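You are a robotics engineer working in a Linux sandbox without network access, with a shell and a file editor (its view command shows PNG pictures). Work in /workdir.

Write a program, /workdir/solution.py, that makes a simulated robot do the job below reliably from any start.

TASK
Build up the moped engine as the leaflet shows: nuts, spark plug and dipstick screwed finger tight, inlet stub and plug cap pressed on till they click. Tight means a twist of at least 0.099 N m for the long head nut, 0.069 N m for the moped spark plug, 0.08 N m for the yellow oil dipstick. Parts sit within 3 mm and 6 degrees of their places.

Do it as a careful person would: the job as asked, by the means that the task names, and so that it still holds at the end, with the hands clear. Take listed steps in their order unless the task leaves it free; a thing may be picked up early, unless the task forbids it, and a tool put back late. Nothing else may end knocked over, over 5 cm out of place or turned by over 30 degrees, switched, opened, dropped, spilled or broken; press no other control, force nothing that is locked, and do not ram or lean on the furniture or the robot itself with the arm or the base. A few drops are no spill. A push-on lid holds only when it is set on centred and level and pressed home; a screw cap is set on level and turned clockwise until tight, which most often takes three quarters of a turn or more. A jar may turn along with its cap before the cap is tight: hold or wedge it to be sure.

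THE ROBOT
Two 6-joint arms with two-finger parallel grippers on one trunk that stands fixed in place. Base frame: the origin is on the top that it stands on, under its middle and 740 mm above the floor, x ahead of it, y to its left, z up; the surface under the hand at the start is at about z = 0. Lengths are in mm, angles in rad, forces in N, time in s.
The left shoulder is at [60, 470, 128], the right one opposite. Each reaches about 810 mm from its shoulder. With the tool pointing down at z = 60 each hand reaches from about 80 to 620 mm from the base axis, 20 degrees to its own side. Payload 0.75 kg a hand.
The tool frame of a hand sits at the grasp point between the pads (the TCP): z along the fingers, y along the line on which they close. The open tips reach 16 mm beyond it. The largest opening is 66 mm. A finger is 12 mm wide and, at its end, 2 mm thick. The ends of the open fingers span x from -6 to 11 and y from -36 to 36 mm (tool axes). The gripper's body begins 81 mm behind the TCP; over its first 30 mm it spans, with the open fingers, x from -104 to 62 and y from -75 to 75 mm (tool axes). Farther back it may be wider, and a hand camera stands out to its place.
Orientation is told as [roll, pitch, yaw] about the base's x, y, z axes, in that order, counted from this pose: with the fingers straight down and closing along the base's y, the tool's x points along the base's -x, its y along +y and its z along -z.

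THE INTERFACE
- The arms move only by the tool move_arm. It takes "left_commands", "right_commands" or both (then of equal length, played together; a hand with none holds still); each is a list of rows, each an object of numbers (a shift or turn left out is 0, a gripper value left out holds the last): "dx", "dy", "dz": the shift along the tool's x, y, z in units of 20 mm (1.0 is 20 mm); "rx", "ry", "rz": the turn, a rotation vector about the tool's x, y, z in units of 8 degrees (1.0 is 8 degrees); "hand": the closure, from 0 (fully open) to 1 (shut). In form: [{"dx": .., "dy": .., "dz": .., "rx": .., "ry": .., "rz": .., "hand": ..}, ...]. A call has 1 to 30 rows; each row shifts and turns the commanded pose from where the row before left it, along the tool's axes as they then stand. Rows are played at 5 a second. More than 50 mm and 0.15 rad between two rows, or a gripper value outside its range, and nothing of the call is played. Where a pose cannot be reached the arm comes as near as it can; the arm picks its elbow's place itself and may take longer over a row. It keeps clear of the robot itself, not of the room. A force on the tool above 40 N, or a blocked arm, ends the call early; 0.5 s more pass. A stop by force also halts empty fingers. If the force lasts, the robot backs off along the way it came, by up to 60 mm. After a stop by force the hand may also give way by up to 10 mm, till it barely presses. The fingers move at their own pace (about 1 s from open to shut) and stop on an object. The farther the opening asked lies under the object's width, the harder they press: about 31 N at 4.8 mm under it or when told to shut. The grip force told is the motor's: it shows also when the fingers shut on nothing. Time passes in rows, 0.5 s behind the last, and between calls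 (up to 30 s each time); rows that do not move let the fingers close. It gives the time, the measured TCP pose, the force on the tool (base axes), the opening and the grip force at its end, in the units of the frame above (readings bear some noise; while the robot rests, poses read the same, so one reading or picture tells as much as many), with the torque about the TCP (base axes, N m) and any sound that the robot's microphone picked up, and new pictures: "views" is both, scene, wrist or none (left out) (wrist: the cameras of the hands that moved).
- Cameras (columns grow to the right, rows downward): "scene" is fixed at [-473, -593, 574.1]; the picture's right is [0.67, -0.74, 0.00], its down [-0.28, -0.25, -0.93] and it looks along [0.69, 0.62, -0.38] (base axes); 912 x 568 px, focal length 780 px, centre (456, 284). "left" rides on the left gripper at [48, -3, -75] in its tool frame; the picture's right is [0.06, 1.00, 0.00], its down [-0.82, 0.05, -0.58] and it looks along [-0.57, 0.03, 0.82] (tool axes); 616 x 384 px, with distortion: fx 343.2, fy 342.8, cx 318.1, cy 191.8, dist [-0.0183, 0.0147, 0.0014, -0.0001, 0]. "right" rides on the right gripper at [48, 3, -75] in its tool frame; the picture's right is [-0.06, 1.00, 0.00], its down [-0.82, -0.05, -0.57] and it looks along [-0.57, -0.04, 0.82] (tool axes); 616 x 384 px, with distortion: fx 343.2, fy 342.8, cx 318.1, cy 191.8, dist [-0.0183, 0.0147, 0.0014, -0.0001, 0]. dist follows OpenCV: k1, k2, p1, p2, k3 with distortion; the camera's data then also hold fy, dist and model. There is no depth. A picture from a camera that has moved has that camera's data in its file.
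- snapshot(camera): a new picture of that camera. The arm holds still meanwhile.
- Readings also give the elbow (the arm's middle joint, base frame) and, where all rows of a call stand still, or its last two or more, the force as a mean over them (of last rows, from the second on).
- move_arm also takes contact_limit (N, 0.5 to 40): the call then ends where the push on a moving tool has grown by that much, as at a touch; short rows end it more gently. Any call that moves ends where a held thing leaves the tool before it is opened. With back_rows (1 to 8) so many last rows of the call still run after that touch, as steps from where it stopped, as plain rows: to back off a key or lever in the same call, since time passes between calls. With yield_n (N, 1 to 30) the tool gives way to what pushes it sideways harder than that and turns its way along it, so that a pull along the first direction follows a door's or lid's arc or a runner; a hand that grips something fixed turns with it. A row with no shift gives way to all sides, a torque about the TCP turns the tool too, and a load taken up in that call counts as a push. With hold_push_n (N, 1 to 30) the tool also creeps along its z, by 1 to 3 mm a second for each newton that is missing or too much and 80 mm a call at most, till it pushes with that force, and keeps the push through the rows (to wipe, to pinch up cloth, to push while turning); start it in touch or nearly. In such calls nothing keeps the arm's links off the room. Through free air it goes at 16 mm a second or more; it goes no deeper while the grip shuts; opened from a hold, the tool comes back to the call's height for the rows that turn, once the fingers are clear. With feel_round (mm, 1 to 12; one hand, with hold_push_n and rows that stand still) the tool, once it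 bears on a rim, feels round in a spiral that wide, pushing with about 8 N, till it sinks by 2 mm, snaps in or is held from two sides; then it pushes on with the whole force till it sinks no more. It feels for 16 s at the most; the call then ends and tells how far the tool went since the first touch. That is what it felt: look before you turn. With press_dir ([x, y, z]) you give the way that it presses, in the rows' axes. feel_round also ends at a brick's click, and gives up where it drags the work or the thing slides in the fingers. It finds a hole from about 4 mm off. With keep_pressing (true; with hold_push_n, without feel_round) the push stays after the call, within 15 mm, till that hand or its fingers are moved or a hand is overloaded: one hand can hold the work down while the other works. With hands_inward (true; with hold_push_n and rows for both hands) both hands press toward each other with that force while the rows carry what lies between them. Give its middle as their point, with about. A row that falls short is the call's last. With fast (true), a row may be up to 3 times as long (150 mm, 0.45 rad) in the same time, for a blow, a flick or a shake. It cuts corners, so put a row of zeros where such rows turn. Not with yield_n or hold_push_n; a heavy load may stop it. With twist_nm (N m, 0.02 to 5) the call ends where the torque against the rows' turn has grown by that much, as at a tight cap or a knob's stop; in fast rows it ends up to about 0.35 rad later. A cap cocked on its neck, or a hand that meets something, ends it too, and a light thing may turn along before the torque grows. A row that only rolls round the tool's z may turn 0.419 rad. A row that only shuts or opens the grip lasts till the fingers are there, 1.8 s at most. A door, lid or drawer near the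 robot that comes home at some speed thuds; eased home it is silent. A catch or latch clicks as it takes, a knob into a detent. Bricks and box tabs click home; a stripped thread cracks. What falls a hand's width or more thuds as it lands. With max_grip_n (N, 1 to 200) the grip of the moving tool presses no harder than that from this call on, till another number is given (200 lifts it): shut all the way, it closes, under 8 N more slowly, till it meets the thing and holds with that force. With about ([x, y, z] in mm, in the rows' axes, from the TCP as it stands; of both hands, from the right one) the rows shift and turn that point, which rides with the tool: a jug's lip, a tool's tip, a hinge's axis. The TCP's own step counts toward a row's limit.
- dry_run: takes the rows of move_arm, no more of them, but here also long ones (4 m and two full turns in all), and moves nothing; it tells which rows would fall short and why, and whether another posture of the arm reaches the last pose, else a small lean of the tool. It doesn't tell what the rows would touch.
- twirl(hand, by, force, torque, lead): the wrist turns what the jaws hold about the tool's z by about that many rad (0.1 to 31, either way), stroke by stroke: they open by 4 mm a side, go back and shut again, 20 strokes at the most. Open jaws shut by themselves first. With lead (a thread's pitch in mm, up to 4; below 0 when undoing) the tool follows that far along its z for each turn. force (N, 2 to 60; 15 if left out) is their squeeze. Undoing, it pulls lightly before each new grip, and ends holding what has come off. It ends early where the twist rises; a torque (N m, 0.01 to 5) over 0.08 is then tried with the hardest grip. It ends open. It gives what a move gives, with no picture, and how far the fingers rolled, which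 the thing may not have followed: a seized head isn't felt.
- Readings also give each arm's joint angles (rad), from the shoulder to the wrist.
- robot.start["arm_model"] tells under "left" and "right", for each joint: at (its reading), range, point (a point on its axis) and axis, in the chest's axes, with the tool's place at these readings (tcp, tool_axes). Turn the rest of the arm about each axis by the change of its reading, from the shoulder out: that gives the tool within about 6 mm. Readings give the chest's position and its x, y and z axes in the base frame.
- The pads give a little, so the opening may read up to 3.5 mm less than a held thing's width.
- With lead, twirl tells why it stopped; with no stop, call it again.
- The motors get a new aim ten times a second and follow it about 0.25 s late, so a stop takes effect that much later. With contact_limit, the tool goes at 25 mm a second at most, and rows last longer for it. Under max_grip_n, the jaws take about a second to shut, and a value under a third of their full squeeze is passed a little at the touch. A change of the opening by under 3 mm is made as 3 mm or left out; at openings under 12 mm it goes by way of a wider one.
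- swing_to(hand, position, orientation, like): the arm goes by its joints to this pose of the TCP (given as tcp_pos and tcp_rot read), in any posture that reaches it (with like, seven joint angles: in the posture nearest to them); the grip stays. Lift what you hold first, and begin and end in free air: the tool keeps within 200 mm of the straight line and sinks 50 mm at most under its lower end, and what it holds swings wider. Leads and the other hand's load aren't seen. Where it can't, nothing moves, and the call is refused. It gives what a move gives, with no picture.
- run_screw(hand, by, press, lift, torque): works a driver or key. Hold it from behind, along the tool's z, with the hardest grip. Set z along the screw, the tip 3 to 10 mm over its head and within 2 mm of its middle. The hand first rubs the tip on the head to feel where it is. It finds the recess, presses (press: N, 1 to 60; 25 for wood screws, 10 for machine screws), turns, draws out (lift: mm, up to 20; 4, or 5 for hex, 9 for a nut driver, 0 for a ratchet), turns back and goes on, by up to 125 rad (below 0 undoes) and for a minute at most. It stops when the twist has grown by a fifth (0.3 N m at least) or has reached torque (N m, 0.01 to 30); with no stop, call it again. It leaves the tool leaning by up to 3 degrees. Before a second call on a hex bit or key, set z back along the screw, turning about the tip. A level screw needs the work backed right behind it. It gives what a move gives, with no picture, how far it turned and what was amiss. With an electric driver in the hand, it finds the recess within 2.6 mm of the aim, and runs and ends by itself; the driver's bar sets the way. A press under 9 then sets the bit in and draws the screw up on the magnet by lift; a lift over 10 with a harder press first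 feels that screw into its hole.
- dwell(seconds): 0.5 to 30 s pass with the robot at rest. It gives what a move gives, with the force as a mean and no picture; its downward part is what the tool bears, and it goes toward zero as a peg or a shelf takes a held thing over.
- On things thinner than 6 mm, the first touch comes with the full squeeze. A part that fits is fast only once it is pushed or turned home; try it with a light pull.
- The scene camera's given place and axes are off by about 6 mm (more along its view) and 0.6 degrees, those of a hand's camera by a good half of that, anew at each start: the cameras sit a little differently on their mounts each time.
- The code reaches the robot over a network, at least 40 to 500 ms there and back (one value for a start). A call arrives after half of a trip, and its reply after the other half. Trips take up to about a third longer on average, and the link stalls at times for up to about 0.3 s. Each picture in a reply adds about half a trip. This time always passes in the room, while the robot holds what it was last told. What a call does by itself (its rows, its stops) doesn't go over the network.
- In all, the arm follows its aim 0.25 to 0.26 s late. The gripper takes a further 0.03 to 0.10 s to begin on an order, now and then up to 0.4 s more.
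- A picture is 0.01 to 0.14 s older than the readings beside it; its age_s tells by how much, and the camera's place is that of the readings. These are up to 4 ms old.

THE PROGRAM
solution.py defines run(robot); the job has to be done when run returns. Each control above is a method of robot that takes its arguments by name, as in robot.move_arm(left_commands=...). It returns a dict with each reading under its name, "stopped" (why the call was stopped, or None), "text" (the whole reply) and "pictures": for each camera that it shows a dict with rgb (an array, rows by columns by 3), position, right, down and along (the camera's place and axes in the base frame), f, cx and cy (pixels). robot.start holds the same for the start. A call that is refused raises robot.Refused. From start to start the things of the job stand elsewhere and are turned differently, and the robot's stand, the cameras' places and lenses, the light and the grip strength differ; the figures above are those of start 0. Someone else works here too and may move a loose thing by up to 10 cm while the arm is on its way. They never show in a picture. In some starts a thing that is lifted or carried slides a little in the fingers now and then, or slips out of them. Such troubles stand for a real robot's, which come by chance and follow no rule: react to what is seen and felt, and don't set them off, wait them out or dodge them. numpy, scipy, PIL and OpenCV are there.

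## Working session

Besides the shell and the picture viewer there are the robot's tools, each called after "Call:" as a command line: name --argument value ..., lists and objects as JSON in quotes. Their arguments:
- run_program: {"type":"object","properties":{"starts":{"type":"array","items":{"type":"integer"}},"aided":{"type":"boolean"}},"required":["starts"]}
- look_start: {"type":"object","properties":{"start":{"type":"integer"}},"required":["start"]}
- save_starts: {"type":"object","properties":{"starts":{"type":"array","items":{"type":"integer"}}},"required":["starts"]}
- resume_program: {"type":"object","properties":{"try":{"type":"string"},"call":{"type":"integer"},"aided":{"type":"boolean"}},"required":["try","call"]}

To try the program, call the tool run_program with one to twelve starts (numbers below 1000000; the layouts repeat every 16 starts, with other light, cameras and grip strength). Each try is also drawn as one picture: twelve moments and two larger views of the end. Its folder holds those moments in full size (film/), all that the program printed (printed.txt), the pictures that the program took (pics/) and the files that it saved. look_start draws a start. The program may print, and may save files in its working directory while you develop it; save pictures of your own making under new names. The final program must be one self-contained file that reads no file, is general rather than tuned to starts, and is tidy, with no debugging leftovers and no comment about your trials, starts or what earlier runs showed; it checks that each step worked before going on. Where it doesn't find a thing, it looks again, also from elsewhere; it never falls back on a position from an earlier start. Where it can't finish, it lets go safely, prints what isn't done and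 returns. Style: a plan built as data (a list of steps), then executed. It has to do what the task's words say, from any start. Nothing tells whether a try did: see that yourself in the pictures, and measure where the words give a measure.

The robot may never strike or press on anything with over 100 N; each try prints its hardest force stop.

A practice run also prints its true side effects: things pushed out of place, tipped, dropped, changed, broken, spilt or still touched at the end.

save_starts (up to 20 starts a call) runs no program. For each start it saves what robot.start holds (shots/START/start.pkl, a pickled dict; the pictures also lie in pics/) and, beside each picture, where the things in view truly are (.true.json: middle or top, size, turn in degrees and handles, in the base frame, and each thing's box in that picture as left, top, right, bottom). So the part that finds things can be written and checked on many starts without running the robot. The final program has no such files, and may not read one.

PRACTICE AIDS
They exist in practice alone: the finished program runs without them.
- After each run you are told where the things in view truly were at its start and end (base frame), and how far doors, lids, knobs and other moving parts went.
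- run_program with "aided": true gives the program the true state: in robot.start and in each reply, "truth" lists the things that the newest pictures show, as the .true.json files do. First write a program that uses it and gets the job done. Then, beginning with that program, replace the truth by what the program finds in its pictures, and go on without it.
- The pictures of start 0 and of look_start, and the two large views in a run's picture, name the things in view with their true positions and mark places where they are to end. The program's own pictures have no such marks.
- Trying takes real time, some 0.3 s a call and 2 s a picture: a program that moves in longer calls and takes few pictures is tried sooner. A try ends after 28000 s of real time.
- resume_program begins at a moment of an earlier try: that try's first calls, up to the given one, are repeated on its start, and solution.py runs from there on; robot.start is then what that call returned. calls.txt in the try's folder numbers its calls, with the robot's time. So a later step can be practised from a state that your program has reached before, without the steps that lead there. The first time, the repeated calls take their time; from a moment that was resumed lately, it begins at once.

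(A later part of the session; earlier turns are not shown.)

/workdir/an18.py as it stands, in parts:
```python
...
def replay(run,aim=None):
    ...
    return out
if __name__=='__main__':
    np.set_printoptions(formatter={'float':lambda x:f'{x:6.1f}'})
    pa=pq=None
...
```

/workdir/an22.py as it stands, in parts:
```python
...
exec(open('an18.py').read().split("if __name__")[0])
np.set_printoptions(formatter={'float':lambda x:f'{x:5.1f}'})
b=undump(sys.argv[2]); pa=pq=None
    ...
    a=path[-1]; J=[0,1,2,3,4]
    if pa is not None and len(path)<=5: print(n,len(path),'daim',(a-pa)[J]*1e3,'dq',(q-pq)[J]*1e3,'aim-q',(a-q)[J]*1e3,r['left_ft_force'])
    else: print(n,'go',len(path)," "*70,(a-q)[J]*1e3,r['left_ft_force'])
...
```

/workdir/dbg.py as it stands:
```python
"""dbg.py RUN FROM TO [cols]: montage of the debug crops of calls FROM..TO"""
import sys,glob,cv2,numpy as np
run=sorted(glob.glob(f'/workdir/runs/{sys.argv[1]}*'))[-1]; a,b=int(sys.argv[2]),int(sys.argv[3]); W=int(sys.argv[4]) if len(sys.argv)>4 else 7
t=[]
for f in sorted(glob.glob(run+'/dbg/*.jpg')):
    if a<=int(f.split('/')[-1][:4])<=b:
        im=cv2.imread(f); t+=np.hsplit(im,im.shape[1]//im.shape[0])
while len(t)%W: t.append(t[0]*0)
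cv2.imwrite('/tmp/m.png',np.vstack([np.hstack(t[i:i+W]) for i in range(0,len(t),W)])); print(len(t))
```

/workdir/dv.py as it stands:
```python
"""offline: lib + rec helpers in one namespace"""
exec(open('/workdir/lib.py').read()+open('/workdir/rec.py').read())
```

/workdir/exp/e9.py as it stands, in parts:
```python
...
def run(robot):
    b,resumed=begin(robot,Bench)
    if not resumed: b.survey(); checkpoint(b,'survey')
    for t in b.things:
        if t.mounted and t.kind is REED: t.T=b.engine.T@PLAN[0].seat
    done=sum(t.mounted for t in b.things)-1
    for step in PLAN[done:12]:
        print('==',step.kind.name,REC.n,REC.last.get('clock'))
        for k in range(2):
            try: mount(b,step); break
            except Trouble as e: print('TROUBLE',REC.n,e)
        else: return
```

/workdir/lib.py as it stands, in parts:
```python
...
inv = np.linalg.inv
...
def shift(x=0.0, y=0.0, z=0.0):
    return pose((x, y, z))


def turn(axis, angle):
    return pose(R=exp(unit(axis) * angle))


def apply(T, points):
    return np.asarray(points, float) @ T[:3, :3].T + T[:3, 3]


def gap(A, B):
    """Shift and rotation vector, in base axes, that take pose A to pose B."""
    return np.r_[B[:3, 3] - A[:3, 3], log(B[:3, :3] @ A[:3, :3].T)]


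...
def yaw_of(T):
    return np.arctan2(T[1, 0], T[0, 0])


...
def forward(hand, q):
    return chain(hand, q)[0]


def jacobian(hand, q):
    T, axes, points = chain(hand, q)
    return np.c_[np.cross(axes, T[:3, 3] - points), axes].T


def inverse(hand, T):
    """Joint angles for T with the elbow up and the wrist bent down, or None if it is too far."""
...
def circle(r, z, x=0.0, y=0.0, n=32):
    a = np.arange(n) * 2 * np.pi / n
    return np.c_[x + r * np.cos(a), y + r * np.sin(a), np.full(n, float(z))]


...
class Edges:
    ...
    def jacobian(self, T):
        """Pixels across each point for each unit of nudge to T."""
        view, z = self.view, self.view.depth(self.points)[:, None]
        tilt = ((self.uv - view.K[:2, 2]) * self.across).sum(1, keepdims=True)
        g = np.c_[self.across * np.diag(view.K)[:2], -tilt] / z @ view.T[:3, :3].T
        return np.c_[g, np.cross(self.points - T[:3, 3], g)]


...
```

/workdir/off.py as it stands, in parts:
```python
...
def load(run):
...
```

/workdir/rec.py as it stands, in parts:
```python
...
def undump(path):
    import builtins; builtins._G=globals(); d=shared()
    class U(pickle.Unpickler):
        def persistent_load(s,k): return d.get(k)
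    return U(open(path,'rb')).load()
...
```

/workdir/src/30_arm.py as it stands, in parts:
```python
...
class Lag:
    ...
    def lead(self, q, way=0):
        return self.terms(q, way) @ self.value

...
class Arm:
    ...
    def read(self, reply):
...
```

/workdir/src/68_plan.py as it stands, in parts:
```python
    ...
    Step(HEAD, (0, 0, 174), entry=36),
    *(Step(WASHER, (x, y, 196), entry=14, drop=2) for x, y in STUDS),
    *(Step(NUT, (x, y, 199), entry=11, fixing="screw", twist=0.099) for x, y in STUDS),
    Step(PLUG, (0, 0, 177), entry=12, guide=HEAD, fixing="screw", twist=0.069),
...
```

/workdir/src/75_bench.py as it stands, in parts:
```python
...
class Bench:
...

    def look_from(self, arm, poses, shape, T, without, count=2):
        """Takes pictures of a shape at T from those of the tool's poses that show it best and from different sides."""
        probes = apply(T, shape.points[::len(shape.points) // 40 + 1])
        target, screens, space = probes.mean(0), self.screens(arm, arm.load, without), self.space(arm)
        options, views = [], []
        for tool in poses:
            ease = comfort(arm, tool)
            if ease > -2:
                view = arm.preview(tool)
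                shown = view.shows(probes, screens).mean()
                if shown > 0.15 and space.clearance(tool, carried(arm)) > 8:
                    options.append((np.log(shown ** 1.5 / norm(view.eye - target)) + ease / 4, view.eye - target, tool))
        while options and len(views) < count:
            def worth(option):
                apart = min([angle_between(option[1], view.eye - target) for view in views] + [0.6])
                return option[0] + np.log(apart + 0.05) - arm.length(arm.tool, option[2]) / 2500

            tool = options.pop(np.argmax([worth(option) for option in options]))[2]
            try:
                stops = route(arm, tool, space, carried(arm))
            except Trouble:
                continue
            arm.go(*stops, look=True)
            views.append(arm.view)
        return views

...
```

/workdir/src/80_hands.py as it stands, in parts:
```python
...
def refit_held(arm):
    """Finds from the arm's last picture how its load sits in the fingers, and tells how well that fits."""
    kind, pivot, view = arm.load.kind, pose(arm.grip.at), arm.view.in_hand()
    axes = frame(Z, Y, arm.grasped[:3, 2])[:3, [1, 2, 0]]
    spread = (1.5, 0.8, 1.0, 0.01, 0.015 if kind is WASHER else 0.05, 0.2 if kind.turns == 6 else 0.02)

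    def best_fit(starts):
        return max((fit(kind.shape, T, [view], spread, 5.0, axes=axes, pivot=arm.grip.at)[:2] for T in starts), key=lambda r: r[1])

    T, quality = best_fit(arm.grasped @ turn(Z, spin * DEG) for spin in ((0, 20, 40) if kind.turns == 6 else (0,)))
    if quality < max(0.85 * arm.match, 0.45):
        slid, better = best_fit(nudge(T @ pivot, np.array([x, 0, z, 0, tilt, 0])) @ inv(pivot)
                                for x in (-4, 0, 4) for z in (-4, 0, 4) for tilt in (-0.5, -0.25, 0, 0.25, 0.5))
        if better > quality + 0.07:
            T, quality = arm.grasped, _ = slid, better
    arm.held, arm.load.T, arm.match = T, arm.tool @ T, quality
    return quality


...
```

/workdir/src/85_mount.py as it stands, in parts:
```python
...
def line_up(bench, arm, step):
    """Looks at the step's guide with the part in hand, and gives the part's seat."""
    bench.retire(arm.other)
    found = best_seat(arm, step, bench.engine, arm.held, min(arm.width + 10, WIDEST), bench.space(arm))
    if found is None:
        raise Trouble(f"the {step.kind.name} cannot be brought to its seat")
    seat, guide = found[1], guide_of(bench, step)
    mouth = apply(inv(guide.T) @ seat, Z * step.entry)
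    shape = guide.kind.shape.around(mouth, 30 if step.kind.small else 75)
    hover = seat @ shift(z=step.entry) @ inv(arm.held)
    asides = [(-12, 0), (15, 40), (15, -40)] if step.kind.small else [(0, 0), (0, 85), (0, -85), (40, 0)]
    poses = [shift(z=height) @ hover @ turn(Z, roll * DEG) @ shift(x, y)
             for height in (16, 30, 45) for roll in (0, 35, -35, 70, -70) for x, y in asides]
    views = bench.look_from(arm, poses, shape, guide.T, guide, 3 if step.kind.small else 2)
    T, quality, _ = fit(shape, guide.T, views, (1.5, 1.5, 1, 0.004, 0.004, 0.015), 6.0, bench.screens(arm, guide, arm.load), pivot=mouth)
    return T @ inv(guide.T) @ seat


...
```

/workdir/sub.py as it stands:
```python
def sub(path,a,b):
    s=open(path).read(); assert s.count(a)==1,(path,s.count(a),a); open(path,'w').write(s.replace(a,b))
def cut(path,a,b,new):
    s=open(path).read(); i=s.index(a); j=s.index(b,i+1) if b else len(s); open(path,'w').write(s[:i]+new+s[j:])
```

```bash
cd /workdir; cat runs/025_start1/ck/list.txt | tail -8; awk '$1>=374 && $1<=412 || /#/ && p {print; p=1} $1>412 && $1<999 {p=0}' runs/025_start1/log.txt | cut -c1-170 | head -70; python3 dbg.py 025 375 470 8
```

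```text
335 mounted washer
360 brought washer
369 entered washer
374 mounted washer
397 brought head nut
404 entered head nut
405 set head nut
461 mounted head nut
374 997.2 move_arm left 13 {'views': 'wrist'} [274.6, 123.8, 265.1] [-2.1, 1.3, -0.4] [0.0, -0.02, 0.03] 24.9 0.0 
  # checkpoint 374 mounted washer
375 1004.8 move_arm left 30 {'views': 'none'} [271.4, 338.4, 286.6] [0.9, -1.6, 1.7] [-0.02, -0.02, -0.05] 24.9 0.0 
376 1007.4 move_arm left 9 {'views': 'none'} [272.5, 388.6, 290.6] [1.8, -0.7, 1.5] [-0.04, -0.02, -0.03] 24.9 0.1 
377 1010.2 move_arm right 10 {'views': 'wrist'} [312.3, -328.1, 81.7] [0.0, 0.4, 1.5] [0.0, 0.03, -0.02] 26.9 0.1 
378 1014.9 move_arm right 19 {'views': 'wrist'} [325.5, -331.2, 82.4] [-2.9, -0.6, -0.5] [0.0, -0.02, -0.04] 26.9 0.2 
379 1016.8 move_arm right 2 {'views': 'none', 'max_grip_n': 200} [325.8, -331.1, 82.6] [-3.1, -1.8, -0.6] [-0.02, -0.06, -0.04] 26.9 0.0 
380 1022.1 move_arm right 23 {'views': 'wrist'} [332.9, -319.8, 60.5] [0.5, -0.3, 1.3] [-0.01, 0.02, 0.06] 26.9 0.0 
  # fit last_look moved [-0.1  0.4  0.2] [0.3 0.3 0.9] q0.59 n517
381 1023.6 move_arm right 3 {'views': 'none'} [332.3, -317.4, 45.7] [0.8, 0.6, 1.4] [-0.02, 0.04, -0.05] 26.9 0.0 
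382 1024.7 move_arm right 2 {'views': 'none'} [331.9, -319.4, 44.8] [0.8, -0.7, 1.3] [0.0, 0.0, 0.06] 26.9 0.0 
383 1026.0 move_arm right 3 {'views': 'none'} [331.8, -316.6, 31.1] [0.1, -0.1, 1.3] [-0.05, 0.03, 0.08] 26.9 0.2 
384 1027.3 move_arm right 2 {'views': 'none', 'max_grip_n': 200} [331.7, -316.1, 30.8] [2.2, 0.1, 4.0] [-0.03, 0.04, 0.03] 14.0 29.2 
385 1028.8 move_arm right 4 {'views': 'wrist'} [332.6, -316.6, 63.0] [-1.8, 0.1, -2.6] [0.04, -0.05, 0.0] 14.0 28.8 
  # held moved [ 0.2 -0.8  0.2] [ 0.5  1.4 -0.1] off plan [ 1.1 -0.8  0.8] [ 0.5  1.4 -0.1] q0.76
386 1034.1 move_arm right 21 {'views': 'wrist'} [220.5, -142.8, 174.4] [0.7, 0.8, 1.3] [0.01, -0.04, 0.06] 14.0 29.1 
  # held moved [-0.1 -0.   0.3] [-0.2  0.3  0. ] off plan [ 1.1 -0.8  1. ] [ 0.3  1.7 -0.1] q0.70
387 1035.4 move_arm left 2 {'views': 'none', 'max_grip_n': 200} [271.4, 389.7, 289.9] [0.6, -0.8, 0.4] [0.0, 0.0, -0.01] 24.9 0.1 
388 1039.8 move_arm left 18 {'views': 'wrist'} [197.3, -106.4, 241.2] [-0.9, 1.2, 0.2] [0.07, 0.03, 0.02] 24.9 0.1 
  # fit last_look moved [-0.5  0.  -0.3] [0.4 0.4 0.3] q0.70 n307
389 1041.2 move_arm left 3 {'views': 'none'} [202.8, -111.5, 225.0] [0.1, 0.0, 0.8] [0.04, -0.01, 0.01] 24.9 0.2 
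390 1042.3 move_arm left 2 {'views': 'none'} [203.1, -111.9, 222.1] [-0.8, 2.7, -0.5] [-0.03, 0.02, 0.03] 24.9 0.1 
391 1043.4 move_arm left 2 {'views': 'none'} [202.4, -113.7, 222.8] [0.1, 0.8, 1.3] [0.06, 0.01, 0.05] 24.9 0.1 
392 1044.7 move_arm left 3 {'views': 'none'} [208.3, -119.1, 211.4] [-1.3, 6.1, -1.4] [0.02, 0.05, 0.0] 24.9 0.1 
393 1046.0 move_arm left 2 {'views': 'none', 'max_grip_n': 200} [207.1, -119.7, 211.3] [-2.0, 5.8, 0.4] [-0.07, -0.02, -0.04] 12.0 29.3 
394 1047.3 move_arm right 2 {'views': 'none', 'max_grip_n': 200} [220.0, -143.1, 173.0] [0.5, -0.8, 0.8] [0.03, 0.01, 0.08] 24.9 0.0 
395 1049.0 move_arm right 5 {'views': 'none'} [246.9, -179.0, 196.7] [0.6, 0.2, -1.0] [0.07, -0.03, -0.08] 24.9 0.0 
396 1053.2 move_arm right 17 {'views': 'none'} [268.0, -415.9, 290.5] [-1.3, -0.4, -1.7] [0.01, -0.02, -0.02] 24.9 0.1 
397 snapshot {'camera': 'left'}
  # held moved [1.3 0.  0.5] [  0.3  -0.2 -60.4] off plan [ 1.1  0.  -0.6] [  0.2  -0.3 -60.4] q0.68
  # checkpoint 397 brought head nut
398 1056.5 move_arm left 10 {'views': 'wrist'} [319.2, 58.4, 258.9] [4.3, -5.9, 3.0] [0.05, 0.01, 0.02] 12.0 28.8 
399 1060.4 move_arm left 15 {'views': 'wrist'} [285.2, 41.4, 260.0] [0.6, -1.2, -1.1] [-0.05, 0.02, -0.05] 12.0 28.7 
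400 1062.5 move_arm left 6 {'views': 'wrist'} [323.2, 114.4, 261.4] [2.1, -4.4, 2.0] [0.04, 0.01, 0.06] 12.0 28.6 
  # fit line_up moved [-0.2 -0.   0.7] [ 0.  0. -0.] q0.46 n179
401 1065.0 move_arm left 8 {'views': 'wrist'} [318.1, 71.9, 253.4] [-3.0, 4.2, -2.7] [0.04, 0.04, 0.07] 12.0 29.5 
  # held moved [-0.   0.   0.1] [-0.   0.3 59.9] off plan [ 1.1  0.  -0.6] [ 0.1  0.1 -0.5] q0.54
402 1069.1 move_arm left 13 {'views': 'none'} [318.0, 72.6, 249.1] [2.7, -3.5, 1.2] [0.03, 0.0, -0.07] 12.0 29.0 
403 1070.6 move_arm left 4 {'views': 'wrist'} [317.3, 72.6, 244.9] [0.4, -2.5, 1.1] [0.01, 0.03, 0.03] 12.0 29.0 
  # held moved [ 0.1 -0.  -0.1] [-0.2 -0.3 -0.1] off plan [ 1.2 -0.  -0.7] [-0.1 -0.2 -0.6] q0.69
404 1073.5 move_arm left 10 {'views': 'wrist'} [317.4, 72.0, 239.4] [-2.5, 3.8, -0.4] [0.03, -0.05, -0.05] 12.0 29.5 
  # held moved [ 0.1  0.  -0.1] [-0.4  0.1 -0.1] off plan [ 1.2  0.  -0.7] [-0.4 -0.1 -0.7] q0.72
  # checkpoint 404 entered head nut
405 1075.1 move_arm left 4 {'views': 'wrist'} [317.2, 72.1, 239.5] [1.0, -2.7, 3.2] [0.17, -0.03, 0.03] 12.3 28.8 
  # held moved [-0.1 -0.1 -0. ] [ 0.1 -0.1  1.2] off plan [ 1.2 -0.1 -0.7] [-0.3 -0.2  0.6] q0.68
  # checkpoint 405 set head nut
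406 1077.2 move_arm left 6 {'views': 'none'} [317.3, 71.8, 239.2] [-2.1, 2.6, -0.7] [-0.1, 0.02, -0.02] 12.0 28.8 
407 1079.7 move_arm left 9 {'views': 'none'} [317.5, 71.7, 238.6] [-2.4, 3.6, -0.2] [-0.02, 0.08, 0.05] 12.0 29.8 
408 1080.8 move_arm left 2 {'views': 'none'} [317.6, 71.9, 238.8] [3.9, -5.7, 2.8] [0.19, -0.02, -0.02] 12.0 28.9 
409 1082.1 move_arm left 2 {'views': 'none', 'max_grip_n': 200} [318.0, 73.3, 238.9] [2.7, -1.1, 0.3] [0.0, -0.03, -0.02] 22.1 0.0 
410 1085.4 move_arm left 13 {'views': 'none'} [318.0, 73.8, 238.7] [-0.7, 1.0, -1.9] [-0.02, 0.01, -0.04] 22.1 0.2 
411 1086.5 move_arm left 2 {'views': 'wrist'} [317.8, 73.1, 239.6] [-3.3, 4.3, -2.2] [-0.03, -0.02, -0.03] 22.1 0.0 
412 1088.2 move_arm left 2 {'views': 'none', 'max_grip_n': 200} [317.3, 72.5, 239.6] [-2.6, 4.3, 0.1] [0.02, -0.11, 0.0] 12.0 29.4 
24
```

View /tmp/m.png

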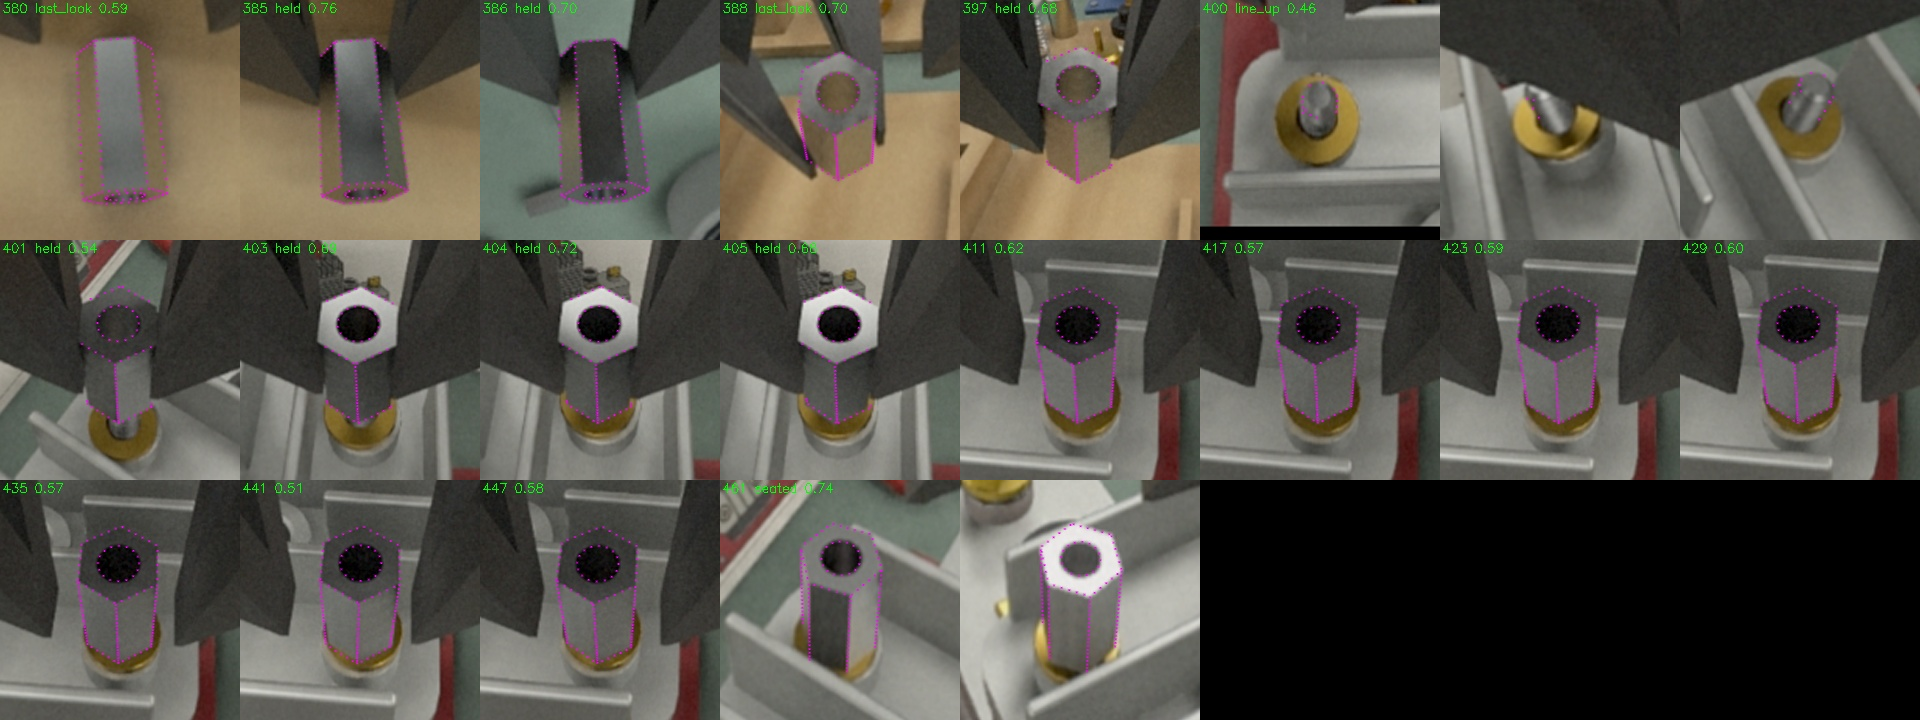

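```bash
cd /workdir; cat > an23.py <<'E'
import sys
exec(open('an18.py').read().split("if __name__")[0])
np.set_printoptions(formatter={'float':lambda x:f'{x:5.1f}'})
b=undump(sys.argv[2]); A=[];B=[]
for n,h,path,q,r in replay(sys.argv[1],{h:a.aim for h,a in b.arms.items()}):
    if h!='left': continue
    w=np.r_[r['left_ft_force'],np.array(r['left_wrist_torque'])*1000]; tau=jacobian(h,q).T@w/1000
    a=path[-1]; A.append(a-q); B.append(tau)
    if int(sys.argv[3])<=n<=int(sys.argv[4]): print(n,len(path),'aim-tool',gap(forward(h,q),forward(h,a))[:3],'aim-q',(a-q)[:5]*1e3,'tau',tau[:5],r['left_ft_force'],(q[:5]))
E
python3 an23.py 025_start1 runs/024_start1/ck/295.pkl 400 412;  python3 an23.py 025_start1 runs/024_start1/ck/295.pkl 326 332
```

```text
400 6 aim-tool [ -2.6   2.5  12.3] aim-q [ -1.2 -33.3   8.3   0.2 -11.3] tau [ -0.4  -0.2  -1.2  -0.2  -0.9] [2.1, -4.4, 2.0] [ -0.9   0.3   1.1  -0.1   1.7]
401 8 aim-tool [ -2.3  -2.7   9.2] aim-q [ -7.0 -10.3 -14.1  -0.7  -3.3] tau [ -0.0   0.7   1.5   0.0   1.1] [-3.0, 4.2, -2.7] [ -1.0   0.4   0.9  -0.1   1.8]
402 13 aim-tool [ -2.3   1.6  15.2] aim-q [ -0.8 -29.8  -3.3  -3.2  -3.9] tau [  0.1  -0.0  -0.9   0.0  -0.9] [2.7, -3.5, 1.2] [ -1.0   0.4   1.0  -0.1   1.7]
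403 4 aim-tool [ -1.2   0.9   7.1] aim-q [ -0.7 -18.1   5.1  -0.6  -7.7] tau [ -0.5  -0.2  -0.6  -0.2  -0.5] [0.4, -2.5, 1.1] [ -1.0   0.4   1.0  -0.1   1.7]
404 10 aim-tool [  0.9  -1.5   6.9] aim-q [ -0.1  -1.3 -20.6  -0.5   5.0] tau [ -0.1  -0.3   0.8   0.1   0.9] [-2.5, 3.8, -0.4] [ -1.0   0.4   1.0  -0.1   1.7]
405 4 aim-tool [ -1.0   1.4   7.4] aim-q [  0.1 -17.3   2.6  -0.6  -3.2] tau [ -0.3  -1.1  -1.3  -0.1  -0.5] [1.0, -2.7, 3.2] [ -1.0   0.4   1.0  -0.1   1.7]
406 6 aim-tool [ -1.3  -1.8   5.6] aim-q [ -4.2  -7.5  -6.6  -0.5  -3.4] tau [ -0.2  -0.1   0.6  -0.1   0.6] [-2.1, 2.6, -0.7] [ -1.0   0.4   1.0  -0.1   1.7]
407 9 aim-tool [ -1.5  -1.7   6.2] aim-q [ -4.4 -11.0  -3.0  -0.4  -7.0] tau [  0.0  -0.4   0.7  -0.1   0.9] [-2.4, 3.6, -0.2] [ -1.0   0.4   1.0  -0.1   1.7]
408 2 aim-tool [ -1.3   2.8  15.1] aim-q [  3.7 -32.1   0.5  -6.2  -4.0] tau [  0.1  -0.4  -1.7   0.1  -1.3] [3.9, -5.7, 2.8] [ -1.0   0.4   1.0  -0.1   1.7]
409 2 aim-tool [ -1.7   1.4  15.0] aim-q [  0.8 -30.2  -2.0  -4.9  -5.9] tau [  0.8   0.1  -0.5   0.3  -0.5] [2.7, -1.1, 0.3] [ -1.0   0.4   1.0  -0.1   1.7]
410 13 aim-tool [ -1.7   0.9  15.2] aim-q [  0.4 -29.8  -3.2  -5.3  -6.9] tau [ -0.1   0.8   0.7  -0.0   0.3] [-0.7, 1.0, -1.9] [ -1.0   0.4   1.0  -0.1   1.7]
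411 2 aim-tool [ -2.6  -4.4   8.7] aim-q [ -7.7  -6.4 -18.2  -4.7  -2.1] tau [ -0.2   0.4   1.4  -0.0   1.1] [-3.3, 4.3, -2.2] [ -1.0   0.4   1.0  -0.1   1.7]
412 2 aim-tool [ -2.1  -3.8   8.7] aim-q [ -5.0  -7.9 -15.6  -7.6  -3.6] tau [  0.1  -0.7   0.6   0.1   1.0] [-2.6, 4.3, 0.1] [ -1.0   0.4   1.0  -0.1   1.7]
326 3 aim-tool [ -2.1  -1.6   4.5] aim-q [ -3.7  -6.2  -5.9  -5.0   1.9] tau [ -0.0  -0.5  -0.7  -0.0  -0.3] [0.8, -1.1, 1.5] [ -0.9   0.2   1.3  -0.1   1.6]
327 2 aim-tool [ -3.1  -2.3   5.6] aim-q [ -6.7  -7.6  -7.4  -5.0   2.6] tau [ -0.0  -0.7  -0.9  -0.0  -0.3] [0.8, -1.3, 2.0] [ -0.9   0.2   1.3  -0.1   1.6]
328 2 aim-tool [ -2.3  -2.2   5.8] aim-q [ -6.8  -8.1  -7.6  -1.5   0.2] tau [  0.2  -0.4  -0.5   0.0  -0.1] [0.9, -0.4, 1.2] [ -0.9   0.2   1.3  -0.1   1.6]
329 2 aim-tool [ -1.0  -3.8   9.2] aim-q [ -6.1  -8.4 -17.8  -2.5  -1.3] tau [ -0.2   0.6   1.5  -0.0   0.9] [-3.0, 3.3, -2.6] [ -0.9   0.2   1.3  -0.1   1.6]
330 4 aim-tool [ -0.0   1.1   6.1] aim-q [  2.3 -18.3   6.2  -1.6 -10.2] tau [ -0.5  -0.2  -0.8  -0.3  -0.4] [0.5, -2.7, 1.2] [ -0.9   0.2   1.3  -0.1   1.6]
331 4 aim-tool [ -1.2   2.3  12.7] aim-q [  3.9 -30.7   1.8  -5.8  -3.5] tau [ -0.2  -0.6  -1.4  -0.1  -0.7] [2.0, -3.3, 2.2] [ -0.9   0.2   1.4  -0.1   1.5]
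332 2 aim-tool [ -0.6   1.3  12.8] aim-q [  3.7 -29.1  -0.5  -6.1  -6.3] tau [ -0.2   0.5   0.3  -0.1  -0.0] [-0.4, -0.4, -1.2] [ -0.9   0.2   1.4  -0.1   1.5]
```

```bash
cd /workdir; cat > an24.py <<'E'
import sys
exec(open('an18.py').read().split("if __name__")[0])
np.set_printoptions(formatter={'float':lambda x:f'{x:6.1f}'})
b=undump('runs/024_start1/ck/295.pkl'); R={n:(path,q) for n,h,path,q,r in replay('025_start1',{h:a.aim for h,a in b.arms.items()})}
a=undump('runs/025_start1/ck/404.pkl').arms['left']; print(a.lag.value[:12]*1e3)
q0=R[402][1]; goal=inverse('left',shift(z=-11.6)@forward('left',q0))
print('goal',(goal-q0)*1e3,'lead0',a.lag.lead(goal)*1e3)
for n in (402,403,404,405):
    for p in R[n][0][-5:]: print(n,'aim',(p-q0)*1e3,forward('left',p)[:3,3])
    print(n,'q  ',(R[n][1]-q0)*1e3,forward('left',R[n][1])[:3,3])
E
python3 an24.py
```

```text
[  -0.9  -15.2   -5.7   -1.9   -4.7    1.2    5.2   11.2    8.1    3.2    2.7    5.9]
goal [  -0.0  -10.6   56.1    0.4  -45.4    2.8] lead0 [  -0.9  -22.3   -5.7   -1.9   -4.7    1.2]
402 aim [  -1.1  -27.0  -11.0   -3.1    2.3  222.7] [ 315.6   74.1  265.2]
402 aim [  -0.9  -28.5   -7.0   -3.2   -0.9  105.8] [ 315.6   74.2  264.7]
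402 aim [  -0.8  -29.5   -4.3   -3.2   -3.1   26.5] [ 315.7   74.2  264.4]
402 aim [  -0.8  -29.8   -3.3   -3.2   -3.9   -2.7] [ 315.7   74.2  264.3]
402 aim [  -0.8  -29.8   -3.3   -3.2   -3.9   -2.7] [ 315.7   74.2  264.3]
402 q   [   0.0    0.0    0.0    0.0    0.0    0.0] [ 318.0   72.6  249.1]
403 aim [  -0.6  -33.5   13.2   -2.5  -17.0    8.7] [ 315.9   74.3  261.2]
403 aim [  -0.6  -36.4   38.0   -3.1  -37.9    9.9] [ 316.0   73.8  255.2]
403 aim [  -0.6  -37.7   50.9   -3.4  -48.9   10.6] [ 316.1   73.5  252.0]
403 aim [  -0.6  -37.7   50.9   -3.4  -48.9   10.6] [ 316.1   73.5  252.0]
403 q   [   0.1  -19.6   45.8   -2.8  -41.2    8.9] [ 317.3   72.6  244.9]
404 aim [  10.3  -35.1   47.1  -10.2  -47.9   16.4] [ 319.7   75.0  252.0]
404 aim [   5.3  -41.7   57.8  -10.2  -51.8   10.7] [ 316.9   74.9  251.9]
404 aim [  -2.6  -45.4   63.7  -10.2  -54.0    2.1] [ 313.3   73.6  251.8]
404 aim [   2.4  -16.5   36.9  -10.2  -44.7    7.8] [ 318.3   70.5  246.3]
404 aim [   2.4  -16.5   36.9  -10.2  -44.7    7.8] [ 318.3   70.5  246.3]
404 q   [   2.5  -15.1   57.5   -9.7  -49.7    9.6] [ 317.4   72.0  239.4]
405 aim [   2.6  -46.8   64.3  -12.7  -61.4    7.0] [ 315.6   73.7  252.5]
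405 aim [   3.2  -47.7   77.9  -12.6  -72.9    5.4] [ 316.0   73.5  248.9]
405 aim [   3.4  -48.0   85.1  -12.6  -79.0    4.5] [ 316.2   73.5  246.9]
405 aim [   3.4  -48.0   85.1  -12.6  -79.0    4.5] [ 316.2   73.5  246.9]
405 q   [   3.3  -30.8   82.4  -12.0  -75.8   10.6] [ 317.2   72.1  239.5]
```

```bash
cd /workdir; python3 - <<'E'
from sub import *
sub('src/80_hands.py','''    arm.held, arm.load.T, arm.match = T, arm.tool @ T, quality
''','''    if kind.turns == 6:
        T = T @ turn(Z, -round(yaw_of(inv(arm.grasped) @ T) * 3 / np.pi) * np.pi / 3)
    arm.held, arm.load.T, arm.match = T, arm.tool @ T, quality
''')
sub('src/68_plan.py','(x, y, 196), entry=14, drop=2','(x, y, 195), entry=15, drop=3')
sub('src/68_plan.py','(x, y, 199), entry=11','(x, y, 198), entry=12')
sub('src/75_bench.py','''        probes = apply(T, shape.points[::len(shape.points) // 40 + 1])
''','''        probes = apply(T, shape.points[::len(shape.points) // 40 + 1] if probes is None else probes)
''')
sub('src/75_bench.py','without, count=2):\n        """Takes','without, count=2, probes=None):\n        """Takes')
sub('src/85_mount.py','guide, 3 if step.kind.small else 2)','guide, 3 if step.kind.small else 2,\n                            mouth + circle(9, 2, n=12) if step.kind.small else None)')
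sub('exp/e9.py','PLAN[done:12]','PLAN[15:]')
E
python3 build.py exp/e9.py; echo /workdir/runs/025_start1/ck/461.pkl > RESUME
```

```text
(no output)
```

Call:
resume_program --try "025_start1" --call 461

```text
start 1: the program ran to its end; ended at 1436 s after 115 calls; force stops 0; side effects: none; picture: runs/026_start1/film.png
truly, at the start (base frame, mm): green base gasket middle [349.0, 432.0, 25.0], turned -84.0 degrees; cylinder barrel middle [150.0, 224.0, 35.0], turned 47.0 degrees; copper head gasket middle [458.0, 443.0, 25.0], turned -84.0 degrees; cylinder head middle [324.0, 265.0, 18.0], turned -65.0 degrees; thick head washer middle [225.0, -152.0, 22.0], turned -90.0 degrees; thick head washer middle [225.0, -192.0, 22.0], turned -90.0 degrees; thick head washer middle [225.0, -232.0, 22.0], turned -90.0 degrees; thick head washer middle [225.0, -272.0, 22.0], turned -90.0 degrees; reed valve block middle [134.0, -90.0, 23.0], turned 28.0 degrees; long head nut middle [146.0, 121.0, 7.0], turned 104.0 degrees; long head nut middle [125.0, 57.0, 7.0], turned 137.0 degrees; long head nut middle [315.0, -317.0, 19.0], turned 85.0 degrees; long head nut middle [154.0, -13.0, 7.0], turned -129.0 degrees; black inlet stub middle [172.0, -244.0, 16.0], turned -81.0 degrees; yellow oil dipstick middle [406.0, -79.0, 24.0], turned -9.0 degrees; moped spark plug middle [381.0, -240.0, 64.0], turned -90.0 degrees
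truly, at the end (base frame, mm): cylinder barrel middle [295.0, 95.0, 137.0], turned 89.0 degrees; cylinder head middle [295.0, 104.0, 191.0], turned -90.0 degrees; thick head washer middle [267.0, 77.0, 197.0], turned -143.0 degrees; thick head washer middle [323.0, 133.0, 197.0], turned -147.0 degrees; reed valve block middle [295.0, 21.0, 89.0], turned -90.0 degrees; long head nut middle [146.0, 121.0, 7.0], turned 104.0 degrees; long head nut middle [125.0, 57.0, 7.0], turned 137.0 degrees; long head nut middle [323.0, 77.0, 211.0], turned 45.0 degrees; long head nut middle [154.0, -13.0, 7.0], turned -129.0 degrees; black inlet stub middle [295.0, 21.0, 112.0], turned 128.0 degrees; yellow oil dipstick middle [295.0, -41.0, 104.0], turned 46.0 degrees; moped spark plug middle [295.0, 104.0, 211.0], turned -22.0 degrees; red plug cap middle [401.0, -115.0, 10.0], turned -107.0 degrees; jet needle middle [375.0, -433.0, 44.0], turned -90.0 degrees; brass float middle [302.0, -445.0, 38.0], turned -90.0 degrees; float chamber lid middle [237.0, -492.0, 32.0], turned -90.0 degrees
== spark plug 461 1176.3
settled [-0.15  0.5  -0.93]
enter 0 [ 0.07 -5.3  -6.16] [ 0.  -1.4 10.9]
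down [-0.17 -5.01  5.39] [-0.8 -0.3  5.9]
start 491 0.00 q5=0.068 [-0.2 -5.   5.4] [-0.8 -0.3  5.9] [-0.06, -0.08, -0.07] 10.1 
push 492 0.00 q5=0.066 [ 0.1 -6.2  6.2] [ 3.2 -6.   3.5] [0.06, 0.03, 0.02] 10.1 
turn 493 2.63 q5=2.688 [-2.9  3.3  5.7] [ 3.7 -6.8 -0.3] [-0.05, 0.02, 0.08] 10.1 
   seen [2.46 6.21 3.94] 0.48
turn 499 7.87 q5=2.687 [-4.3  5.6  4. ] [ 2.1 -3.7  0.2] [-0.01, 0.03, 0.01] 10.1 
   seen [1.6  3.75 3.57] 0.52
turn 505 13.11 q5=2.684 [-3.3  4.   4.1] [ 1.4 -4.2  1.3] [0.06, 0.12, 0.03] 10.1 
   seen [1.73 3.68 2.49] 0.5
turn 511 18.34 q5=2.674 [-3.4  4.1  5.1] [ 1.4 -3.5  1.1] [0.07, 0.04, 0.06] 10.1 
   seen [1.46 4.61 1.3 ] 0.44
turn 517 23.58 q5=2.670 [-3.8  5.   2. ] [ 2.8 -4.6  1. ] [0.08, 0.07, 0.02] 10.1 
   seen [2.95 4.33 0.8 ] 0.45
turn 523 28.81 q5=2.662 [-3.3  3.5  0.4] [ 2.4 -3.1  0.1] [0.07, -0.07, 0.13] 10.1 
   seen [2.15 4.72 0.98] 0.46
turn 529 34.05 q5=2.657 [-3.2  3.8 -0.3] [ 0.2 -2.8  0.1] [0.05, 0.0, 0.14] 10.1 
   seen [1.89 4.52 0.52] 0.44
turn 535 39.29 q5=2.654 [-2.7  2.8 -0.1] [ 2.6 -2.1  4. ] [0.12, 0.04, 0.12] 10.1 
   seen [ 1.68  6.02 -0.14] 0.44
turn 541 44.52 q5=2.647 [-3.4  3.9 -2.1] [-1.1  0.7  0.6] [0.03, -0.01, 0.14] 10.1 
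   seen [1.78 4.49 0.81] 0.48
turn 547 49.76 q5=2.639 [-3.4  3.7 -2.5] [ 0.1 -3.3  0.5] [0.01, -0.04, 0.14] 10.1 
   seen [1.69 4.01 0.9 ] 0.45
turn 553 54.99 q5=2.623 [-3.9  3.7  0.7] [ 0.3 -2.1 -0.2] [0.06, 0.0, 0.15] 10.1 
   seen [1.62 5.56 0.3 ] 0.43
stopped 560 54.99 q5=1.891 [ 7.3 -4.4 -1.3] [ 1.3 -1.3 -0.7] [-0.07, -0.11, -0.04] 4.2 
more 561 54.99 q5=1.904 [ 7.3 -4.3 -1.2] [ 2.1 -2.8 -0.4] [0.13, 0.13, 0.12] 4.2 
more 562 54.99 q5=1.910 [ 7.4 -4.4 -1.2] [ 1.1 -1.6 -0.6] [0.01, 0.05, 0.07] 4.2 
more 563 54.99 q5=1.927 [ 7.3 -4.6 -1.3] [ 1.4 -2.6 -0.5] [0.07, 0.09, 0.11] 4.2 
TROUBLE 565 the left arm was stopped: stopped in row 1 (left hand): the held thing left the tool; the commanded pose is now the measured one
TROUBLE 576 the left arm was stopped: stopped in row 5 (left hand): the held thing left the tool; the commanded pose is now the measured one
```

```bash
cd /workdir; cat runs/026_start1/ck/list.txt; sed -n 1,48p runs/026_start1/log.txt | cut -c1-150; python3 dbg.py 026 461 600 8
```

```text
483 brought spark plug
490 entered spark plug
491 set spark plug
574 brought spark plug
462 1182.4 move_arm left 25 {'views': 'none'} [272.0, 389.3, 291.7] [2.2, -1.0, 1.9] [-0.02, 0.04, -0.07] 22.1 0.1 
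463 1185.1 move_arm right 9 {'views': 'wrist'} [367.7, -255.7, 143.4] [-1.7, -1.7, 0.4] [-0.03, 0.02, -0.01] 24.9 0.0 
464 1190.0 move_arm right 20 {'views': 'wrist'} [394.7, -260.7, 139.5] [-1.9, -1.4, 0.5] [-0.03, 0.0, -0.02] 24.9 0.0 
465 1192.1 move_arm right 2 {'views': 'none', 'max_grip_n': 200} [395.0, -260.7, 139.6] [-1.9, 0.1, -0.3] [-0.03, 0.0, -0.03] 24.9 0.0 
466 1196.3 move_arm right 17 {'views': 'wrist'} [385.5, -244.3, 117.0] [1.1, 0.1, 0.0] [0.0, -0.03, 0.06] 24.9 0.0 
  # fit last_look moved [ 0.  -0.5  0.1] [ 0.2 -0.2  0. ] q0.58 n515
467 1197.8 move_arm right 3 {'views': 'none'} [386.6, -243.9, 101.1] [0.1, 0.4, 1.8] [-0.01, 0.03, -0.04] 24.9 0.2 
468 1199.1 move_arm right 3 {'views': 'none'} [384.6, -243.8, 85.4] [-0.1, -0.3, 0.6] [-0.03, -0.03, -0.06] 24.9 0.0 
469 1200.3 move_arm right 2 {'views': 'none', 'max_grip_n': 200} [384.3, -243.7, 85.1] [1.0, 0.5, 0.9] [-0.01, -0.05, 0.0] 10.1 29.2 
470 1201.9 move_arm right 4 {'views': 'wrist'} [385.2, -243.0, 115.1] [0.9, 0.4, -2.6] [0.04, -0.03, -0.03] 10.1 28.6 
  # held moved [-0.3 -0.8  0.1] [ 0.3 -0.3 -0.4] off plan [-1.  -0.8 -0.9] [ 0.3  0.  -0.4] q0.42
471 1207.0 move_arm right 15 {'views': 'none'} [124.1, -104.1, 69.0] [0.5, 0.9, 1.2] [0.0, 0.06, 0.07] 10.1 28.9 
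472 1208.5 move_arm right 4 {'views': 'none'} [122.6, -103.2, 57.1] [-0.7, 0.4, 0.1] [-0.03, -0.01, 0.03] 10.1 29.0 
473 1209.8 move_arm right 2 {'views': 'none', 'max_grip_n': 200} [122.5, -102.6, 56.5] [-0.7, 0.0, 1.2] [-0.08, -0.03, -0.07] 21.0 0.1 
474 1211.3 move_arm right 4 {'views': 'none'} [124.1, -103.3, 88.3] [1.5, -0.6, -2.5] [0.02, 0.03, 0.04] 21.0 0.1 
475 1215.6 move_arm right 17 {'views': 'none'} [271.6, -415.1, 288.4] [-2.3, 0.4, -2.8] [0.0, -0.02, -0.01] 21.0 0.1 
476 1220.0 move_arm left 18 {'views': 'wrist'} [109.8, -81.2, 122.3] [0.5, 3.7, -1.1] [-0.02, -0.01, 0.03] 22.1 0.0 
477 1223.4 move_arm left 13 {'views': 'wrist'} [86.0, -88.7, 118.1] [0.4, 5.3, -0.8] [0.03, 0.01, -0.03] 22.1 0.0 
478 1225.3 move_arm left 2 {'views': 'none', 'max_grip_n': 200} [85.9, -88.9, 118.3] [-0.3, 5.1, -0.9] [-0.02, 0.01, -0.01] 22.1 0.0 
479 1228.7 move_arm left 13 {'views': 'wrist'} [104.7, -106.2, 94.9] [-1.2, 8.1, -2.2] [-0.02, -0.03, 0.05] 22.1 0.0 
  # fit last_look moved [ 0.3 -0.4 -0.1] [-1.5 -0.6  0.7] q0.53 n580
480 1230.3 move_arm left 4 {'views': 'none'} [105.5, -108.6, 75.1] [-1.1, -1.4, 1.0] [0.04, -0.01, -0.01] 22.1 0.1 
481 1231.6 move_arm left 3 {'views': 'none'} [105.7, -107.3, 56.9] [0.6, -6.0, 0.5] [0.09, -0.04, 0.05] 22.1 0.1 
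482 1233.1 move_arm left 2 {'views': 'none', 'max_grip_n': 200} [105.2, -106.4, 57.1] [0.3, -0.8, 0.0] [-0.05, 0.03, -0.01] 10.1 29.1 
483 1234.6 move_arm left 4 {'views': 'wrist'} [105.0, -104.7, 89.9] [-0.8, 8.4, -0.8] [-0.07, 0.02, 0.05] 10.1 29.3 
  # held moved [0.6 0.1 0.3] [-0.  -4.2  0.1] off plan [-1.6  0.1 -4.1] [-0.  -4.8  0.1] q0.55
  # checkpoint 483 brought spark plug
484 1239.9 move_arm left 19 {'views': 'wrist'} [281.7, 91.3, 272.2] [3.0, -4.4, 3.0] [0.03, 0.04, 0.04] 10.1 28.5 
485 1245.3 move_arm left 23 {'views': 'wrist'} [256.3, 71.3, 288.2] [-2.2, 4.8, -3.2] [-0.05, 0.0, -0.02] 10.1 29.3 
486 1247.9 move_arm left 8 {'views': 'wrist'} [291.5, 143.2, 274.6] [3.2, -3.8, 1.7] [0.03, 0.02, 0.01] 10.1 29.1 
  # fit line_up moved [ 0.1 -0.3 -0.6] [ 0.  -0.   0.1] q0.60 n2141
487 1251.1 move_arm left 11 {'views': 'wrist'} [288.5, 100.9, 251.3] [2.6, -4.5, 1.2] [0.02, 0.02, -0.02] 10.1 29.0 
  # held moved [ 1.3 -0.1 -0.4] [ 0.3  3.6 -0.6] off plan [-0.4  0.  -4.5] [ 0.2 -1.2 -0.6] q0.46
488 1253.8 move_arm left 4 {'views': 'none'} [286.6, 102.5, 252.4] [2.3, -2.3, 6.0] [0.17, 0.03, 0.06] 10.1 28.6 
489 1254.9 move_arm left 2 {'views': 'none'} [288.0, 99.6, 247.8] [1.1, -0.4, 1.3] [0.03, 0.01, -0.06] 10.1 29.0 
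490 1256.4 move_arm left 4 {'views': 'wrist'} [288.5, 98.7, 237.2] [0.0, -1.4, 10.9] [0.14, 0.1, 0.05] 10.1 28.6 
  # held moved [-1.2  0.2  0.2] [-0.4 -3.1  0.7] off plan [-1.6  0.2 -4.3] [-0.2 -4.2  0.1] q0.47
  # checkpoint 490 entered spark plug
491 1258.3 move_arm left 5 {'views': 'wrist'} [288.8, 98.6, 237.0] [-0.8, -0.3, 5.9] [-0.06, -0.08, -0.07] 10.1 29.1 
  # held moved [ 0.  -0.1  0.2] [-0.1 -1.3  0.7] off plan [-1.6  0.1 -4. ] [-0.2 -5.5  0.9] q0.49
  # checkpoint 491 set spark plug
492 1260.4 move_arm left 6 {'views': 'none'} [288.3, 99.1, 237.5] [3.2, -6.0, 3.5] [0.06, 0.03, 0.02] 10.1 28.9 
493 1262.5 move_arm left 7 {'views': 'none'} [289.0, 98.4, 237.1] [3.7, -6.8, -0.3] [-0.05, 0.02, 0.08] 10.1 28.4 
494 1263.6 move_arm left 2 {'views': 'none'} [289.2, 98.3, 236.8] [-0.5, 1.9, -2.4] [-0.06, -0.17, -0.06] 10.1 29.1 
495 1264.9 move_arm left 2 {'views': 'none', 'max_grip_n': 200} [288.7, 98.9, 236.9] [-0.9, 2.8, -1.9] [-0.08, -0.01, 0.01] 20.2 0.1 
496 1268.2 move_arm left 13 {'views': 'none'} [288.5, 98.3, 236.9] [-1.5, 3.4, -1.5] [-0.03, -0.01, -0.02] 20.2 0.1 
497 1269.3 move_arm left 2 {'views': 'wrist'} [288.1, 100.0, 235.7] [3.2, -4.1, 0.7] [0.02, 0.05, 0.0] 20.2 0.0 
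498 1270.8 move_arm left 2 {'views': 'none', 'max_grip_n': 200} [288.4, 100.2, 235.7] [3.0, -4.3, -0.6] [0.08, -0.04, 0.03] 10.1 28.9 
24
```

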